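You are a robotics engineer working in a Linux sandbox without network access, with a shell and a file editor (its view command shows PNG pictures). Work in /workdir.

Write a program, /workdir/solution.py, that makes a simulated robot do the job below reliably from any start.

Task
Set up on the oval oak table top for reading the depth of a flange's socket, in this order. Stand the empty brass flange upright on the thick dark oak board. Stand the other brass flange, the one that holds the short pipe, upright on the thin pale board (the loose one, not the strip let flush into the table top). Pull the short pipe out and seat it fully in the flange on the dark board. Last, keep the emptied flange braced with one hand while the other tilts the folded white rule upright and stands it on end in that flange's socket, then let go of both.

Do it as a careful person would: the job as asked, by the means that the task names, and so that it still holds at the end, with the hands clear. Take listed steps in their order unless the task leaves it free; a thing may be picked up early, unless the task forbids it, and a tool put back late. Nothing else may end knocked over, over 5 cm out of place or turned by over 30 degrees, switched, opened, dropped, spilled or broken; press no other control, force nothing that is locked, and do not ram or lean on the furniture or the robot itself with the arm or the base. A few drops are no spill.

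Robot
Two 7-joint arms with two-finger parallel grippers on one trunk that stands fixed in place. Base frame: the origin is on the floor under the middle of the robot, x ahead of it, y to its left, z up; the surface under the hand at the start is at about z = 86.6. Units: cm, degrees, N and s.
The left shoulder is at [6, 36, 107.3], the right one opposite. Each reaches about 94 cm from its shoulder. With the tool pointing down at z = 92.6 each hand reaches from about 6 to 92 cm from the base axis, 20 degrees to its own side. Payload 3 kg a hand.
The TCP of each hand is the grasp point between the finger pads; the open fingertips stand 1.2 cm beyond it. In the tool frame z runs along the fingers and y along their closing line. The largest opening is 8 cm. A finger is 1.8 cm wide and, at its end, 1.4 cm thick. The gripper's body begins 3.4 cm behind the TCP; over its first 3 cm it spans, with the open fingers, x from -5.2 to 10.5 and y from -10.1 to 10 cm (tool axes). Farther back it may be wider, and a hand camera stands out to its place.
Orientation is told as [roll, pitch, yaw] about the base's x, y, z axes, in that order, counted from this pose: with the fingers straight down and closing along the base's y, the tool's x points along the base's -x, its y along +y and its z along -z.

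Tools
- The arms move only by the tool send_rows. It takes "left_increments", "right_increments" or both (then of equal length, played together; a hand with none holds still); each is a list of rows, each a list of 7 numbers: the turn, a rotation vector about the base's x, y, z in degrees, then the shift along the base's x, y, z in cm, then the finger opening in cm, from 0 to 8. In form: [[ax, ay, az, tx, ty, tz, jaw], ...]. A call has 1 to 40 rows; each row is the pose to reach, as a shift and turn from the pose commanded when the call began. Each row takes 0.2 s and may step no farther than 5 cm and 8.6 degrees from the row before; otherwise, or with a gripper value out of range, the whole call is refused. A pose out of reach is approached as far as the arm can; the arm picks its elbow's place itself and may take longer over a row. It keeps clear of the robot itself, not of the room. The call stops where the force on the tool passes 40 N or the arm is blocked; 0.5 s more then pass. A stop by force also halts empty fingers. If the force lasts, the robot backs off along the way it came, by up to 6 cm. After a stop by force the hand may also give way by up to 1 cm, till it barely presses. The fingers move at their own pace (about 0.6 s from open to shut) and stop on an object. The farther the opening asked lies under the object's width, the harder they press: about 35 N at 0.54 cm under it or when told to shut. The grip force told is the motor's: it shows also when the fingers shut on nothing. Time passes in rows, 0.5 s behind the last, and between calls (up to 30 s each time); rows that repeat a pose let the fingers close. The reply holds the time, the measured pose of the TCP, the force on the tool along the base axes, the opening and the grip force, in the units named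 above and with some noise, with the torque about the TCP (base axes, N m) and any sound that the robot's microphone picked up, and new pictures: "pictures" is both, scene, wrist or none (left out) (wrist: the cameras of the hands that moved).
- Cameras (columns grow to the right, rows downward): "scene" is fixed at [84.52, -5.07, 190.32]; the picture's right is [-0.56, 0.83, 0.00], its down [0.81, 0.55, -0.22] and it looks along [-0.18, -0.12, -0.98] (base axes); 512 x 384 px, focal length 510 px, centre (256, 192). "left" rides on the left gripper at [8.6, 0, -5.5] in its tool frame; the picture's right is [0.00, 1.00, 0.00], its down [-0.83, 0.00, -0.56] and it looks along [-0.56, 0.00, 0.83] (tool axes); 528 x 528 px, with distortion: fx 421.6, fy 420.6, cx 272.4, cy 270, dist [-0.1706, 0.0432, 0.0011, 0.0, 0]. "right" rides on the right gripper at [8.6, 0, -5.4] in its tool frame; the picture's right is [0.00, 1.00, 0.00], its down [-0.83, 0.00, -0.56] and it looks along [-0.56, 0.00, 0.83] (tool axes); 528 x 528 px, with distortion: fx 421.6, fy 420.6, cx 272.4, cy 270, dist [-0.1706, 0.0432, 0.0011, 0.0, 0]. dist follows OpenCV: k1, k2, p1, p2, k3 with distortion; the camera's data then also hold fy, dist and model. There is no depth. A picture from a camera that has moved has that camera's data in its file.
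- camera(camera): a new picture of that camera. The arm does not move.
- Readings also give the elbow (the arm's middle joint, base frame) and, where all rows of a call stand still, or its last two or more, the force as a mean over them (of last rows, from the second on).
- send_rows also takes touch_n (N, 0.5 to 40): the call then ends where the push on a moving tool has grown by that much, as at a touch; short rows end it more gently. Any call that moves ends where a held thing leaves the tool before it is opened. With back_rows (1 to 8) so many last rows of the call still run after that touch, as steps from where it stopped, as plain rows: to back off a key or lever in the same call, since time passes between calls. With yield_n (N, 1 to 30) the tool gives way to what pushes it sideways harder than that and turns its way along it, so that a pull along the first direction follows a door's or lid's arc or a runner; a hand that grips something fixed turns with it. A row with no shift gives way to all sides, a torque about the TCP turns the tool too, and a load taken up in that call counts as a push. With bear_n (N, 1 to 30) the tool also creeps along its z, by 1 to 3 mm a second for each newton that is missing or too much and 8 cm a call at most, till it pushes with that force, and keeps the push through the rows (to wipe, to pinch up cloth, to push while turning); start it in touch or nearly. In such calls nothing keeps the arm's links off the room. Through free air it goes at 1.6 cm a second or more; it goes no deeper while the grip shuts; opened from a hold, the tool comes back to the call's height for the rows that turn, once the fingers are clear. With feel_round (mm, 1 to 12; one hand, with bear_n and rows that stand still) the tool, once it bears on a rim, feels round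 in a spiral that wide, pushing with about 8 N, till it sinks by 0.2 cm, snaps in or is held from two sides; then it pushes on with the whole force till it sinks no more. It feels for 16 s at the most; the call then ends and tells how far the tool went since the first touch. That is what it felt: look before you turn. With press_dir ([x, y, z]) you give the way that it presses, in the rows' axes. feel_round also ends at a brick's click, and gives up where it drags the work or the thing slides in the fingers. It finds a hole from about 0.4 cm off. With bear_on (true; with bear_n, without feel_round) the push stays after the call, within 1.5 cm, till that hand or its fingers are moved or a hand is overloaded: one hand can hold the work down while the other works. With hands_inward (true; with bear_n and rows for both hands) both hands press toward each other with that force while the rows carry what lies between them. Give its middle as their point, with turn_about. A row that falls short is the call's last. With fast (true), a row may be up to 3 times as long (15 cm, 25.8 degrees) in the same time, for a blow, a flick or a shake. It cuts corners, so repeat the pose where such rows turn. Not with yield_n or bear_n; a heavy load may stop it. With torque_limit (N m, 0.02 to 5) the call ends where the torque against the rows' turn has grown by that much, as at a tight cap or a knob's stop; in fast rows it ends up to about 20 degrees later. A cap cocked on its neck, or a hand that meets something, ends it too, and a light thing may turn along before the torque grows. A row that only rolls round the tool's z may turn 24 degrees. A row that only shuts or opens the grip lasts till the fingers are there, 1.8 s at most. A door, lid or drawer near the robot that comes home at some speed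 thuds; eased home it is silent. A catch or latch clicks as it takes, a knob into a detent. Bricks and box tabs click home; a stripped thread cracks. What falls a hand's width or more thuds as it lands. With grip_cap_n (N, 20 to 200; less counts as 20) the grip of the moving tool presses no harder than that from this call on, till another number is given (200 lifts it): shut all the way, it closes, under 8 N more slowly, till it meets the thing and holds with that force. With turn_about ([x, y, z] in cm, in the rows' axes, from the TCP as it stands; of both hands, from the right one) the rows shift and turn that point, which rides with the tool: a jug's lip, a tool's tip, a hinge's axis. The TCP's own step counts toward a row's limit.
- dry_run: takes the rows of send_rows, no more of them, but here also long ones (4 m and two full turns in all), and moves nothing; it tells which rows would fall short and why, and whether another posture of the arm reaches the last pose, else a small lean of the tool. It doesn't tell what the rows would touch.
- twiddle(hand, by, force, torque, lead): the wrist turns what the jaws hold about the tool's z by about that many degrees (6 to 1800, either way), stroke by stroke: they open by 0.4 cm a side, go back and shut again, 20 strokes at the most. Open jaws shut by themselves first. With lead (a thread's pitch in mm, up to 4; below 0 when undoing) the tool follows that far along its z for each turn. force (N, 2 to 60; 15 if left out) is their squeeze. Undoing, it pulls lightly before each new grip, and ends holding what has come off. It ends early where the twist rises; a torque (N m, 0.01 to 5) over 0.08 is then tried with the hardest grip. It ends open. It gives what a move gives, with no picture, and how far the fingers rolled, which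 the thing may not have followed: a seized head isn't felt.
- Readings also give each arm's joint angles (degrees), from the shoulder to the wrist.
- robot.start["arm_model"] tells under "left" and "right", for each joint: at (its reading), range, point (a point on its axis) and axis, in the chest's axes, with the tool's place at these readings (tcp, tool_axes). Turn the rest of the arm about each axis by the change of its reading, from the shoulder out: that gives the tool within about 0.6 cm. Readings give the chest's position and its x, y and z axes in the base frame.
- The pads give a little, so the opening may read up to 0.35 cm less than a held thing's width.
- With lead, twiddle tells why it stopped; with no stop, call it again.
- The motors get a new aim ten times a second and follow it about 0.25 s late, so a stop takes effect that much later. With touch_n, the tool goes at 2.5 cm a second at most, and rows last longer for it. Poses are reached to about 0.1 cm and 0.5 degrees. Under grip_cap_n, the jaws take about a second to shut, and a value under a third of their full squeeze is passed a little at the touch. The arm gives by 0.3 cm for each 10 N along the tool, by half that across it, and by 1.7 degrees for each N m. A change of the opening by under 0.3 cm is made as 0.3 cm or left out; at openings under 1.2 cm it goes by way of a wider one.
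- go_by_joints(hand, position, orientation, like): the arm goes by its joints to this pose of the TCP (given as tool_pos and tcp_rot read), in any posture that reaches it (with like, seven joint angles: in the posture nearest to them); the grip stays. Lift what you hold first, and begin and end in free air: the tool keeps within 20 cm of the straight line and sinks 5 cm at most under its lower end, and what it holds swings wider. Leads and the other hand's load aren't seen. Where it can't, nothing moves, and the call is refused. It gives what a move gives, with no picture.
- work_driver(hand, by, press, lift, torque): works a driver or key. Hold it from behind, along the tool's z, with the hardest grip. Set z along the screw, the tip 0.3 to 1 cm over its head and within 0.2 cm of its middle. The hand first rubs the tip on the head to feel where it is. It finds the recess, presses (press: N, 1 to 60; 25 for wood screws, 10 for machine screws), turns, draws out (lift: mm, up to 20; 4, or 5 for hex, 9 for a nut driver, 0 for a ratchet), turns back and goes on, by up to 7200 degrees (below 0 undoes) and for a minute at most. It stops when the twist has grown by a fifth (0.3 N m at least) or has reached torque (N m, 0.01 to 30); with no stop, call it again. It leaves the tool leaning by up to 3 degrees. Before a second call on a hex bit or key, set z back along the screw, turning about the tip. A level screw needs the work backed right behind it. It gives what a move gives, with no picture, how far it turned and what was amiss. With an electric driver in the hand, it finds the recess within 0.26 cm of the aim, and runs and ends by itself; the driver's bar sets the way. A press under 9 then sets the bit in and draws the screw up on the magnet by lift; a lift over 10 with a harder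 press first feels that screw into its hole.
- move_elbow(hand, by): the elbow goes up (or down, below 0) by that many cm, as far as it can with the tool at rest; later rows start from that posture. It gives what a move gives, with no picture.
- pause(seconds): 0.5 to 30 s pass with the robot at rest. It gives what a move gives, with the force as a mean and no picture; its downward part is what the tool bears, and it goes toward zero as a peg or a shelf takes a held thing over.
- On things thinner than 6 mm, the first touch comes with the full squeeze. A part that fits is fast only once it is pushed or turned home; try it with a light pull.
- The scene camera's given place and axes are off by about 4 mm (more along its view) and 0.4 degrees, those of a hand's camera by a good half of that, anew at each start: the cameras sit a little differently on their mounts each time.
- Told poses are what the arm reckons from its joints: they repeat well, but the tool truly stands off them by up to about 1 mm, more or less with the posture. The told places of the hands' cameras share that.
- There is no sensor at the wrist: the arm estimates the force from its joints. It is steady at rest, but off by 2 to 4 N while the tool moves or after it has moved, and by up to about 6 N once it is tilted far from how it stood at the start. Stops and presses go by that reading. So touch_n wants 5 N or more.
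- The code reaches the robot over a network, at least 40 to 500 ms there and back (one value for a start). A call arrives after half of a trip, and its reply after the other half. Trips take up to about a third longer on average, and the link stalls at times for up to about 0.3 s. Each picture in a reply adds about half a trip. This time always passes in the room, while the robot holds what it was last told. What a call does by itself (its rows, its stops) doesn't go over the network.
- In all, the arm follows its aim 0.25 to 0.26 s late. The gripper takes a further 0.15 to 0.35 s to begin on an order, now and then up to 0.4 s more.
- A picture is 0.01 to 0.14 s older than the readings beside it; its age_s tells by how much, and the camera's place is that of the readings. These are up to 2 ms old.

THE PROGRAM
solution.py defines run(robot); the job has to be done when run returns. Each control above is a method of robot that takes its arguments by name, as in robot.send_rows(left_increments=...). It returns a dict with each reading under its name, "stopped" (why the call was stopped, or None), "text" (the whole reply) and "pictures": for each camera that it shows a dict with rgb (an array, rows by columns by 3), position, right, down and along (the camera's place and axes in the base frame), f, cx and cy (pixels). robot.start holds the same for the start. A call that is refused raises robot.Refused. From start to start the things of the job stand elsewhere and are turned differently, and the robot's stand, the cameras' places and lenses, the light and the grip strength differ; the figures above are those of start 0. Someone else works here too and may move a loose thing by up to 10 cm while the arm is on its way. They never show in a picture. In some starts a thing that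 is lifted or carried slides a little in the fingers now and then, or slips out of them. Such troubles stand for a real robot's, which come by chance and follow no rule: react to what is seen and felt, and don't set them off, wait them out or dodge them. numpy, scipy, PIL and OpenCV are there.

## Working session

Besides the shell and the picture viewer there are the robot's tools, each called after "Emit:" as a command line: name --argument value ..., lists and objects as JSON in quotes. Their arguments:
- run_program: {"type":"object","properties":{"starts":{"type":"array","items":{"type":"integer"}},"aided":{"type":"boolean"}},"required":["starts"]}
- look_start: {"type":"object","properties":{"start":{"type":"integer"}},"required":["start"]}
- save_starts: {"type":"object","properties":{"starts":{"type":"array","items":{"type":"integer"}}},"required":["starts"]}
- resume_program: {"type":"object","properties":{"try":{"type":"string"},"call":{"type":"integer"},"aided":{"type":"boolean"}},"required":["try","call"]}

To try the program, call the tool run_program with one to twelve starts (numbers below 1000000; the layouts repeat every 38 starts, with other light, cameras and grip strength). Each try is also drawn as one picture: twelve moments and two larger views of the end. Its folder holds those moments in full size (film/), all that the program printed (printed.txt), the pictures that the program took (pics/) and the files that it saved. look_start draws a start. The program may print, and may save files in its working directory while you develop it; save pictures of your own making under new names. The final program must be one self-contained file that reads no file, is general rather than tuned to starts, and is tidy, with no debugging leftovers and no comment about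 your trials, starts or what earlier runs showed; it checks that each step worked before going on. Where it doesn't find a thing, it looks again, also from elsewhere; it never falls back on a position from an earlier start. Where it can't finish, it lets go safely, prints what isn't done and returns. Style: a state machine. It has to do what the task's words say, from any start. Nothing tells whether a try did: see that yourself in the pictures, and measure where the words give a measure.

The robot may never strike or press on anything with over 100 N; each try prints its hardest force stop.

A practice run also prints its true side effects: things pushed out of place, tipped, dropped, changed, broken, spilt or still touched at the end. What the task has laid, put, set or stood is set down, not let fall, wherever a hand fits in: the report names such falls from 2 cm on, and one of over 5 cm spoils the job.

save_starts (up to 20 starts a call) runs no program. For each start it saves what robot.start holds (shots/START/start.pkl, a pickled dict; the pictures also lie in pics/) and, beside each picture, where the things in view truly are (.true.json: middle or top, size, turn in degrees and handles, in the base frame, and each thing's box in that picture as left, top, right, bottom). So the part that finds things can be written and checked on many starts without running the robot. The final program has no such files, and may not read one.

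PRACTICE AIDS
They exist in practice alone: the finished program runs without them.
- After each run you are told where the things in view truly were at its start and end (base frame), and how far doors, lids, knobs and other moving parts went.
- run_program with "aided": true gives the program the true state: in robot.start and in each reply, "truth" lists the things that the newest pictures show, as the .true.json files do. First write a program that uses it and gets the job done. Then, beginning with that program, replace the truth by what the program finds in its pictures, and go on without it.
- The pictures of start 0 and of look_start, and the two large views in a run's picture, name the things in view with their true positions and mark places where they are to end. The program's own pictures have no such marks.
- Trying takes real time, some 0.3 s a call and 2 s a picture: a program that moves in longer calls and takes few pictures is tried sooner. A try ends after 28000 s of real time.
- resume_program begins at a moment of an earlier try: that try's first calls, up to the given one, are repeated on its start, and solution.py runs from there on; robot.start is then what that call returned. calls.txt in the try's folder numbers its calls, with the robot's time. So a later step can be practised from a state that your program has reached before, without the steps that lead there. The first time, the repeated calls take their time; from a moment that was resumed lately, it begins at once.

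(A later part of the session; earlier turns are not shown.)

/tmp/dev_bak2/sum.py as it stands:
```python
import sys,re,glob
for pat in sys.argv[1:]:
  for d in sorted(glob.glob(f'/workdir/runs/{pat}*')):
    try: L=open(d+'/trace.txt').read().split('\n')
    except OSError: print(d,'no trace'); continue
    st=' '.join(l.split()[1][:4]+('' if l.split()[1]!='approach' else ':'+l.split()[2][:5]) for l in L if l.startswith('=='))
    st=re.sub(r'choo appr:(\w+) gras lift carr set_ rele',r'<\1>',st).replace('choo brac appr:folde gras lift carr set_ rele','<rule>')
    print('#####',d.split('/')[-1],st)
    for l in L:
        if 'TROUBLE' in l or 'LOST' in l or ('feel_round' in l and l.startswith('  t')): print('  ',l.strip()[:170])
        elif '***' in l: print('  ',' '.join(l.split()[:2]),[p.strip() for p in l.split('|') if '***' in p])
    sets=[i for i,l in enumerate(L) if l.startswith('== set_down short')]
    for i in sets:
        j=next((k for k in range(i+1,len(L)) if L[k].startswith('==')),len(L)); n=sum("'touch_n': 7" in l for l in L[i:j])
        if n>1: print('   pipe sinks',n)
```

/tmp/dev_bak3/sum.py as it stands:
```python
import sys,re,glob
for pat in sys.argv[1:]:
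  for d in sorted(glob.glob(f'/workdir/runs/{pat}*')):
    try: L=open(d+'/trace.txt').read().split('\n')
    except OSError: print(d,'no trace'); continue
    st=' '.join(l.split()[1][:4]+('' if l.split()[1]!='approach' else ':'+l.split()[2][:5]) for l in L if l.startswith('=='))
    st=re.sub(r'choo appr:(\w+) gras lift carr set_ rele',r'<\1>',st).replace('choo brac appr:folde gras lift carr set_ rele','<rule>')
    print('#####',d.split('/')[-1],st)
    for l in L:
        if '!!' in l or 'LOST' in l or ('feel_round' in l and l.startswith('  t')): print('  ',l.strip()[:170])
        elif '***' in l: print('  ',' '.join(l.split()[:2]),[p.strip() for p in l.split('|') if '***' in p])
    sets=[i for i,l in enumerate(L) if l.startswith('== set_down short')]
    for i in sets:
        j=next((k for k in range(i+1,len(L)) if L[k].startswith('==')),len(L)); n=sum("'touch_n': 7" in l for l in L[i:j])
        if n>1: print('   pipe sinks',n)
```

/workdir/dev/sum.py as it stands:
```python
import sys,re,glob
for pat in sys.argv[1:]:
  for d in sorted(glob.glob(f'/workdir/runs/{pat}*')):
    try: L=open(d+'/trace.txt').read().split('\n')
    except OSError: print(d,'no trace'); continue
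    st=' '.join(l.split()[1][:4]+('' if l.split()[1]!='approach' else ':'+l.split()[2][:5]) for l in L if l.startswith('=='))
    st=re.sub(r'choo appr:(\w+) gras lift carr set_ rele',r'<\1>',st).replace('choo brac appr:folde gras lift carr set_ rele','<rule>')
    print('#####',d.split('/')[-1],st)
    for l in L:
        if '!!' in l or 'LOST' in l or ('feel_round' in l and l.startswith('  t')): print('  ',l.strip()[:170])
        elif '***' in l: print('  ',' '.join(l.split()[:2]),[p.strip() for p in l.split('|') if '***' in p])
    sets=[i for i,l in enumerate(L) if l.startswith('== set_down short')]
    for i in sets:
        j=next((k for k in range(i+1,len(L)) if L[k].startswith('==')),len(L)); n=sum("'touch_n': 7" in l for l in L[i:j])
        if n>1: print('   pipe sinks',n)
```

Emit:
run_program --starts '[210,216,223,233,247,303,306,307,308,309]' --aided true

```text
start 210: the program ran to its end; ended at 241 s after 99 calls; force stops 0; side effects: none; picture: runs/024_start210/film.png
truly, at the start (base frame, cm): spare flange middle [72.8, -19.1, 93.6], turned -135.0 degrees; dark oak sample middle [89.8, -32.1, 92.3], turned -57.0 degrees; pipe flange middle [84.0, -3.5, 93.6], turned -105.0 degrees; thin test board middle [60.8, -8.5, 91.0], turned -45.0 degrees; short pipe middle [84.0, -3.5, 97.1], turned -125.0 degrees; spare flange socket top [72.8, -19.1, 91.2], turned -147.0 degrees; folding rule middle [58.8, -28.1, 92.1], turned -71.0 degrees; flange socket top [84.0, -3.5, 91.3], turned -135.0 degrees; wireless charger middle [71.7, 8.4, 88.5], turned -143.0 degrees; foam mounting pad middle [71.6, 8.5, 87.2], turned -143.0 degrees
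truly, at the end (base frame, cm): spare flange middle [90.0, -32.2, 97.4], turned -135.0 degrees; dark oak sample middle [89.8, -32.1, 92.3], turned -57.0 degrees; pipe flange middle [60.8, -8.4, 94.8], turned -106.0 degrees; thin test board middle [60.8, -8.5, 91.0], turned -45.0 degrees; short pipe middle [90.0, -32.2, 100.9], turned -126.0 degrees; spare flange socket top [90.0, -32.2, 95.0], turned -147.0 degrees; folding rule middle [60.9, -8.4, 104.2], turned -150.0 degrees; flange socket top [60.8, -8.4, 92.5], turned -135.0 degrees; wireless charger middle [71.7, 8.4, 88.5], turned -143.0 degrees; foam mounting pad middle [71.6, 8.5, 87.2], turned -143.0 degrees
All four steps are done.
cpu 50 s, 273 MB, 27 looks

start 216: the program ran to its end; ended at 245 s after 101 calls; force stops 0; side effects: none; picture: runs/024_start216/film.png
truly, at the start (base frame, cm): spare flange middle [64.4, -31.7, 93.6], turned -123.0 degrees; dark oak sample middle [84.0, -35.3, 92.3], turned -43.0 degrees; pipe flange middle [84.0, -3.5, 93.6], turned -105.0 degrees; thin test board middle [60.8, -8.5, 91.0], turned -45.0 degrees; short pipe middle [84.0, -3.5, 97.1], turned -125.0 degrees; spare flange socket top [64.4, -31.7, 91.2], turned -135.0 degrees; folding rule middle [60.3, -22.1, 92.1], turned -135.0 degrees; flange socket top [84.0, -3.5, 91.3], turned -135.0 degrees; wireless charger middle [71.7, 8.4, 88.5], turned -143.0 degrees; foam mounting pad middle [71.6, 8.5, 87.2], turned -143.0 degrees; plywood cover plate middle [86.3, 6.4, 90.1], turned -143.0 degrees; paint brush middle [55.5, 43.5, 86.8], turned 45.0 degrees
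truly, at the end (base frame, cm): spare flange middle [84.4, -35.6, 97.4], turned -123.0 degrees; dark oak sample middle [84.0, -35.3, 92.3], turned -43.0 degrees; pipe flange middle [60.7, -8.5, 94.8], turned -106.0 degrees; thin test board middle [60.8, -8.5, 91.0], turned -45.0 degrees; short pipe middle [84.5, -35.7, 100.9], turned -125.0 degrees; spare flange socket top [84.4, -35.6, 95.0], turned -135.0 degrees; folding rule middle [60.8, -8.5, 104.2], turned -154.0 degrees; flange socket top [60.7, -8.5, 92.5], turned -135.0 degrees; paint brush middle [55.5, 43.5, 86.8], turned 45.0 degrees; wireless charger middle [71.7, 8.4, 88.5], turned -143.0 degrees; foam mounting pad middle [71.6, 8.5, 87.2], turned -143.0 degrees
All four steps are done.
cpu 46 s, 257 MB, 27 looks

start 223: the program ran to its end; ended at 377 s after 153 calls; force stops 0; side effects: none; picture: runs/024_start223/film.png
truly, at the start (base frame, cm): spare flange middle [72.8, -19.1, 93.6], turned -135.0 degrees; dark oak sample middle [75.1, -41.9, 92.3], turned -58.0 degrees; pipe flange middle [84.0, -3.5, 93.6], turned -105.0 degrees; thin test board middle [60.8, -8.5, 91.0], turned -45.0 degrees; short pipe middle [84.0, -3.5, 97.1], turned -125.0 degrees; spare flange socket top [72.8, -19.1, 91.2], turned -147.0 degrees; folding rule middle [74.0, -8.6, 92.1], turned -46.0 degrees; flange socket top [84.0, -3.5, 91.3], turned -135.0 degrees
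truly, at the end (base frame, cm): spare flange middle [75.2, -41.9, 97.4], turned -135.0 degrees; dark oak sample middle [75.1, -41.9, 92.3], turned -58.0 degrees; pipe flange middle [60.8, -8.6, 94.8], turned -105.0 degrees; thin test board middle [60.8, -8.5, 91.0], turned -45.0 degrees; short pipe middle [75.1, -41.9, 100.9], turned -124.0 degrees; spare flange socket top [75.2, -41.9, 95.0], turned -147.0 degrees; folding rule middle [60.9, -8.6, 104.2], turned -153.0 degrees; flange socket top [60.8, -8.6, 92.5], turned -135.0 degrees; wireless charger middle [71.7, 8.4, 88.5], turned -143.0 degrees; foam mounting pad middle [71.6, 8.5, 87.2], turned -143.0 degrees
carry: the right hand stopped in row 4 (right hand): the held thing left the tool; the commanded pose is now the measured one
lift: the right hand stopped in row 4 (right hand): the held thing left the tool; the commanded pose is now the measured one
lift: the right hand stopped in row 4 (right hand): the held thing left the tool; the commanded pose is now the measured one
All four steps are done.
cpu 80 s, 274 MB, 38 looks

start 233: the program ran to its end; ended at 257 s after 115 calls; force stops 0; side effects: none; picture: runs/024_start233/film.png
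truly, at the start (base frame, cm): spare flange middle [76.4, -15.6, 93.6], turned -135.0 degrees; dark oak sample middle [85.6, -33.4, 92.3], turned 50.0 degrees; pipe flange middle [87.5, 0.0, 93.6], turned -105.0 degrees; thin test board middle [64.3, -4.9, 91.0], turned -45.0 degrees; short pipe middle [87.5, 0.0, 97.1], turned -125.0 degrees; spare flange socket top [76.4, -15.6, 91.2], turned -147.0 degrees; folding rule middle [60.0, -15.1, 92.1], turned -28.0 degrees; flange socket top [87.5, 0.0, 91.3], turned -135.0 degrees; wireless charger middle [75.3, 12.0, 88.5], turned -143.0 degrees; foam mounting pad middle [75.2, 12.0, 87.2], turned -143.0 degrees; paint brush middle [59.0, 47.0, 86.8], turned 45.0 degrees; plywood cover plate middle [89.9, 9.9, 90.1], turned -143.0 degrees
truly, at the end (base frame, cm): spare flange middle [85.7, -33.5, 97.4], turned -135.0 degrees; dark oak sample middle [85.6, -33.4, 92.3], turned 50.0 degrees; pipe flange middle [64.4, -5.0, 94.8], turned -105.0 degrees; thin test board middle [64.3, -4.9, 91.0], turned -45.0 degrees; short pipe middle [85.7, -33.5, 100.9], turned -125.0 degrees; spare flange socket top [85.7, -33.5, 95.0], turned -147.0 degrees; folding rule middle [64.5, -4.9, 104.2], turned -151.0 degrees; flange socket top [64.4, -5.0, 92.5], turned -134.0 degrees; wireless charger middle [75.3, 12.0, 88.5], turned -143.0 degrees; foam mounting pad middle [75.2, 12.0, 87.2], turned -143.0 degrees; paint brush middle [59.0, 47.0, 86.8], turned 45.0 degrees
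grasp: the empty flange is not where it was
All four steps are done.
cpu 46 s, 259 MB, 30 looks

start 247: the program ran to its end; ended at 276 s after 99 calls; force stops 0; side effects: none; picture: runs/024_start247/film.png
truly, at the start (base frame, cm): spare flange middle [72.8, -19.1, 93.6], turned -135.0 degrees; dark oak sample middle [83.4, -34.7, 92.3], turned -35.0 degrees; pipe flange middle [84.0, -3.5, 93.6], turned -105.0 degrees; thin test board middle [60.8, -8.5, 91.0], turned -45.0 degrees; short pipe middle [84.0, -3.5, 97.1], turned -125.0 degrees; spare flange socket top [72.8, -19.1, 91.2], turned -147.0 degrees; folding rule middle [59.3, -24.7, 92.1], turned -47.0 degrees; flange socket top [84.0, -3.5, 91.3], turned -135.0 degrees; wireless charger middle [71.7, 8.4, 88.5], turned -143.0 degrees; foam mounting pad middle [71.6, 8.5, 87.2], turned -143.0 degrees; plywood cover plate middle [86.3, 6.4, 90.1], turned -143.0 degrees; paint brush middle [55.5, 43.5, 86.8], turned 45.0 degrees
truly, at the end (base frame, cm): spare flange middle [83.5, -34.9, 97.4], turned -136.0 degrees; dark oak sample middle [83.4, -34.7, 92.3], turned -35.0 degrees; pipe flange middle [60.6, -8.4, 94.8], turned -104.0 degrees; thin test board middle [60.8, -8.5, 91.0], turned -45.0 degrees; short pipe middle [83.5, -34.9, 100.9], turned -125.0 degrees; spare flange socket top [83.5, -34.9, 95.0], turned -148.0 degrees; folding rule middle [60.7, -8.2, 104.2], turned -156.0 degrees; flange socket top [60.6, -8.4, 92.5], turned -134.0 degrees; paint brush middle [55.5, 43.5, 86.8], turned 45.0 degrees; wireless charger middle [71.7, 8.4, 88.5], turned -143.0 degrees; foam mounting pad middle [71.6, 8.5, 87.2], turned -143.0 degrees
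All four steps are done.
cpu 45 s, 261 MB, 27 looks

start 303: the program ran to its end; ended at 268 s after 115 calls; force stops 0; side effects: none; picture: runs/024_start303/film.png
truly, at the start (base frame, cm): spare flange middle [82.9, -21.9, 93.6], turned 132.0 degrees; dark oak sample middle [75.7, -38.0, 92.3], turned -133.0 degrees; pipe flange middle [87.5, 0.0, 93.6], turned -105.0 degrees; thin test board middle [64.3, -4.9, 91.0], turned -45.0 degrees; short pipe middle [87.5, 0.0, 97.1], turned -125.0 degrees; spare flange socket top [82.9, -21.9, 91.2], turned 120.0 degrees; folding rule middle [63.8, -18.5, 92.1], turned -135.0 degrees; flange socket top [87.5, 0.0, 91.3], turned -135.0 degrees; wireless charger middle [75.3, 12.0, 88.5], turned -143.0 degrees; foam mounting pad middle [75.2, 12.0, 87.2], turned -143.0 degrees; plywood cover plate middle [89.9, 9.9, 90.1], turned -143.0 degrees
truly, at the end (base frame, cm): spare flange middle [75.7, -38.1, 97.4], turned 130.0 degrees; dark oak sample middle [75.7, -38.0, 92.3], turned -133.0 degrees; pipe flange middle [64.3, -5.0, 94.8], turned -105.0 degrees; thin test board middle [64.3, -4.9, 91.0], turned -45.0 degrees; short pipe middle [75.6, -38.1, 100.9], turned -125.0 degrees; folding rule middle [64.5, -4.9, 104.2], turned -152.0 degrees; flange socket top [64.3, -5.0, 92.5], turned -135.0 degrees; wireless charger middle [75.3, 12.0, 88.5], turned -143.0 degrees; foam mounting pad middle [75.2, 12.0, 87.2], turned -143.0 degrees
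grasp: the empty flange is not where it was
All four steps are done.
cpu 49 s, 267 MB, 30 looks

start 306: the program ran to its end; ended at 236 s after 100 calls; force stops 0; side effects: none; picture: runs/024_start306/film.png
truly, at the start (base frame, cm): spare flange middle [72.8, -19.1, 93.6], turned -135.0 degrees; dark oak sample middle [84.3, -33.4, 92.3], turned -19.0 degrees; pipe flange middle [84.0, -3.5, 93.6], turned -105.0 degrees; thin test board middle [60.8, -8.5, 91.0], turned -45.0 degrees; short pipe middle [84.0, -3.5, 97.1], turned -125.0 degrees; spare flange socket top [72.8, -19.1, 91.2], turned -147.0 degrees; folding rule middle [57.2, -20.8, 92.1], turned 131.0 degrees; flange socket top [84.0, -3.5, 91.3], turned -135.0 degrees; wireless charger middle [71.7, 8.4, 88.5], turned -143.0 degrees; foam mounting pad middle [71.6, 8.5, 87.2], turned -143.0 degrees; plywood cover plate middle [86.3, 6.4, 90.1], turned -143.0 degrees
truly, at the end (base frame, cm): spare flange middle [84.5, -33.5, 97.4], turned -135.0 degrees; dark oak sample middle [84.3, -33.4, 92.3], turned -19.0 degrees; pipe flange middle [60.7, -8.5, 94.8], turned -106.0 degrees; thin test board middle [60.8, -8.5, 91.0], turned -45.0 degrees; short pipe middle [84.5, -33.6, 100.9], turned -125.0 degrees; spare flange socket top [84.5, -33.5, 95.0], turned -147.0 degrees; folding rule middle [60.7, -8.5, 104.2], turned -155.0 degrees; flange socket top [60.7, -8.5, 92.5], turned -135.0 degrees; wireless charger middle [71.7, 8.4, 88.5], turned -143.0 degrees; foam mounting pad middle [71.6, 8.5, 87.2], turned -143.0 degrees
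All four steps are done.
cpu 49 s, 271 MB, 27 looks

start 307: the program ran to its end; ended at 254 s after 96 calls; force stops 0; side effects: none; picture: runs/024_start307/film.png
truly, at the start (base frame, cm): spare flange middle [76.4, -22.6, 93.6], turned -135.0 degrees; dark oak sample middle [85.8, -41.5, 92.3], turned -150.0 degrees; pipe flange middle [87.6, -7.0, 93.6], turned -105.0 degrees; thin test board middle [64.3, -12.0, 91.0], turned -45.0 degrees; short pipe middle [87.6, -7.0, 97.1], turned -125.0 degrees; spare flange socket top [76.4, -22.6, 91.2], turned -147.0 degrees; folding rule middle [59.6, -21.1, 92.1], turned 145.0 degrees; flange socket top [87.6, -7.0, 91.3], turned -135.0 degrees
truly, at the end (base frame, cm): spare flange middle [85.9, -41.6, 97.4], turned -134.0 degrees; dark oak sample middle [85.8, -41.5, 92.3], turned -150.0 degrees; pipe flange middle [64.4, -12.0, 94.8], turned -104.0 degrees; thin test board middle [64.3, -12.0, 91.0], turned -45.0 degrees; short pipe middle [86.0, -41.6, 100.9], turned -125.0 degrees; spare flange socket top [85.9, -41.6, 95.0], turned -146.0 degrees; folding rule middle [64.5, -11.9, 104.2], turned -150.0 degrees; flange socket top [64.4, -12.0, 92.5], turned -134.0 degrees; paint brush middle [59.0, 40.0, 86.8], turned 45.0 degrees
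All four steps are done.
cpu 54 s, 265 MB, 28 looks

start 308: the program ran to its end; ended at 279 s after 121 calls; force stops 0; side effects: none; picture: runs/024_start308/film.png
truly, at the start (base frame, cm): spare flange middle [94.2, -24.2, 93.6], turned -164.0 degrees; dark oak sample middle [74.5, -38.7, 92.3], turned -46.0 degrees; pipe flange middle [87.5, 0.0, 93.6], turned -105.0 degrees; thin test board middle [64.4, -4.9, 91.0], turned -45.0 degrees; short pipe middle [87.5, 0.0, 97.1], turned -125.0 degrees; spare flange socket top [94.2, -24.2, 91.2], turned -176.0 degrees; folding rule middle [60.7, -18.2, 92.1], turned -77.0 degrees; flange socket top [87.5, 0.0, 91.3], turned -135.0 degrees; wireless charger middle [75.3, 12.0, 88.5], turned -143.0 degrees; foam mounting pad middle [75.2, 12.0, 87.2], turned -143.0 degrees
truly, at the end (base frame, cm): spare flange middle [74.5, -38.8, 97.4], turned -163.0 degrees; dark oak sample middle [74.5, -38.7, 92.3], turned -46.0 degrees; pipe flange middle [64.3, -4.9, 94.8], turned -92.0 degrees; thin test board middle [64.4, -4.9, 91.0], turned -45.0 degrees; short pipe middle [74.5, -38.8, 100.9], turned -111.0 degrees; folding rule middle [64.3, -4.8, 104.2], turned 90.0 degrees; flange socket top [64.3, -4.9, 92.5], turned -121.0 degrees; wireless charger middle [75.3, 12.0, 88.5], turned -143.0 degrees; foam mounting pad middle [75.2, 12.0, 87.2], turned -143.0 degrees; paint brush middle [59.0, 47.0, 86.8], turned 45.0 degrees
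All four steps are done.
cpu 53 s, 274 MB, 34 looks

start 309: the program ran to its end; ended at 244 s after 99 calls; force stops 0; side effects: none; picture: runs/024_start309/film.png
truly, at the start (base frame, cm): spare flange middle [76.4, -15.5, 93.6], turned -135.0 degrees; dark oak sample middle [85.6, -33.4, 92.3], turned 50.0 degrees; pipe flange middle [87.5, 0.0, 93.6], turned -105.0 degrees; thin test board middle [64.3, -4.9, 91.0], turned -45.0 degrees; short pipe middle [87.5, 0.0, 97.1], turned -125.0 degrees; spare flange socket top [76.4, -15.5, 91.2], turned -147.0 degrees; folding rule middle [60.0, -15.1, 92.1], turned -27.0 degrees; flange socket top [87.5, 0.0, 91.3], turned -135.0 degrees; wireless charger middle [75.3, 12.0, 88.5], turned -143.0 degrees; foam mounting pad middle [75.2, 12.0, 87.2], turned -143.0 degrees; plywood cover plate middle [89.9, 9.9, 90.1], turned -143.0 degrees
truly, at the end (base frame, cm): spare flange middle [85.8, -33.5, 97.4], turned -135.0 degrees; dark oak sample middle [85.6, -33.4, 92.3], turned 50.0 degrees; pipe flange middle [64.2, -4.9, 94.8], turned -105.0 degrees; thin test board middle [64.3, -4.9, 91.0], turned -45.0 degrees; short pipe middle [85.8, -33.6, 100.9], turned -125.0 degrees; spare flange socket top [85.8, -33.5, 95.0], turned -147.0 degrees; folding rule middle [64.2, -4.8, 104.2], turned -154.0 degrees; flange socket top [64.2, -4.8, 92.5], turned -135.0 degrees; wireless charger middle [75.3, 12.0, 88.5], turned -143.0 degrees; foam mounting pad middle [75.2, 12.0, 87.2], turned -143.0 degrees; paint brush middle [59.0, 47.0, 86.8], turned 45.0 degrees
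All four steps are done.
cpu 44 s, 257 MB, 27 looks
```

```bash
cd /workdir; python3 dev/sum.py 023 | cut -c1-200;  python3 dev/sum.py 024 | cut -c1-200
```

```text
##### 023_start205 surv <empty> <pipe> <short> surv <rule> surv choo fini
   t160.8 send_rows right 2 {'bear_n': 9, 'feel_round': 3} [85.46, -35.04, 104.24] F [-0.5, 1.6, -0.8] w 4.73 34.3 stopped in row 2 (right hand): it sank and bears again, or
   pipe sinks 3
##### 024_start210 surv <empty> <pipe> <short> surv <rule> surv choo fini
   look 0 ['rule 59/76 e1.63 ***']
   look 1 ['rule 0/2 e1.62 ***']
   look 2 ['rule 7/13 e1.62 ***']
   look 3 ['rule 3/8 e1.48 ***']
   look 4 ['rule 27/40 e1.44 ***']
   look 5 ['rule 17/24 e1.37 ***']
   look 6 ['rule 5/10 e1.42 ***']
   look 7 ['rule 9/14 e1.44 ***']
   look 8 ['rule 8/13 e1.48 ***']
   look 9 ['rule 15/20 e1.49 ***']
   look 10 ['rule 25/32 e1.40 ***']
   look 11 ['rule 21/33 e1.49 ***']
   look 12 ['rule 22/27 e1.49 ***']
   look 13 ['rule 19/28 e1.48 ***']
   look 14 ['rule 26/37 e1.41 ***']
   look 15 ['rule 10/12 e1.38 ***']
   look 16 ['rule 18/25 e1.37 ***']
##### 024_start216 surv <empty> <pipe> <short> surv <rule> surv choo fini
##### 024_start223 surv <empty> choo appr:pipe gras lift carr reco surv choo appr:pipe gras lift reco surv <pipe> <short> surv choo appr:folde gras lift reco surv choo appr:folde gras lift carr brac c
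   !! TROUBLE the right hand stopped in row 4 (right hand): the held thing left the tool; the commanded pose is now the measured one
   !! TROUBLE the right hand stopped in row 4 (right hand): the held thing left the tool; the commanded pose is now the measured one
   !! TROUBLE the right hand stopped in row 4 (right hand): the held thing left the tool; the commanded pose is now the measured one
##### 024_start233 surv choo appr:empty gras reco surv <empty> <pipe> <short> surv <rule> surv choo fini
   !! TROUBLE the empty flange is not where it was
##### 024_start247 surv <empty> <pipe> <short> surv <rule> surv choo fini
##### 024_start303 surv choo appr:empty gras reco surv <empty> <pipe> <short> surv <rule> surv choo fini
   !! TROUBLE the empty flange is not where it was
##### 024_start306 surv <empty> <pipe> <short> surv <rule> surv choo fini
##### 024_start307 surv <empty> <pipe> <short> surv choo appr:folde gras lift carr brac carr set_ rele surv choo fini
##### 024_start308 surv choo appr:empty gras lift put_ rele <empty> choo appr:pipe gras lift rero carr set_ rele <short> surv <rule> surv choo fini
   look 12 ['rule 12/23 e7.46 ***']
   look 13 ['rule 12/25 e7.52 ***']
   look 14 ['rule 11/22 e7.04 ***']
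   look 15 ['rule 12/25 e7.06 ***']
   look 16 ['rule 7/15 e6.97 ***']
##### 024_start309 surv <empty> <pipe> <short> surv <rule> surv choo fini
```

```bash
cd /workdir; ls; ls dev; cat build.sh; ls runs 2>/dev/null | tail -30
```

```text
build.sh
dev
final.py
montage.py
pics
runs
shots
solution.py
start0
truth.py
view
aided_eyes.py
base.py
e1.py
e2.py
e3.py
ed.py
hy.py
kin0.py
p1_geo.py
p2_arm.py
p3_plan.py
p4_vision.py
p4b_eyes.py
p5_body.py
p6_job.py
rp.py
sl.py
slides.py
sum.py
t1.py
t10.py
t11.py
t12.py
t13.py
t14.py
t15.py
t16.py
t17.py
t18.py
t19.py
t2.py
t20.py
t21.py
t22.py
t3.py
t4.py
t5.py
t6.py
t7.py
t8.py
t9.py
tail_aided.py
tail_dev.py
tr.sh
vt.py
zl.py
#!/bin/bash
cd /workdir/dev; cat p1_geo.py p2_arm.py p3_plan.py p4_vision.py p4b_eyes.py p5_body.py p6_job.py > ../final.py
if [ "$1" = dev ]; then (cat ../final.py; sed "s/@INJECT@/[$2]/" tail_dev.py) > ../solution.py; else cp ../final.py ../solution.py; fi
python3 -c "import ast;ast.parse(open('/workdir/solution.py').read())"; wc -l ../final.py
013_start28
013_start29
013_start30
014_start4
014_start8
015_start4
016_start4
017_start101
017_start102
017_start103
017_start104
017_start105
017_start106
017_start107
017_start108
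017_start109
017_start110
017_start111
017_start112
023_start205
024_start210
024_start216
024_start223
024_start233
024_start247
024_start303
024_start306
024_start307
024_start308
024_start309
```

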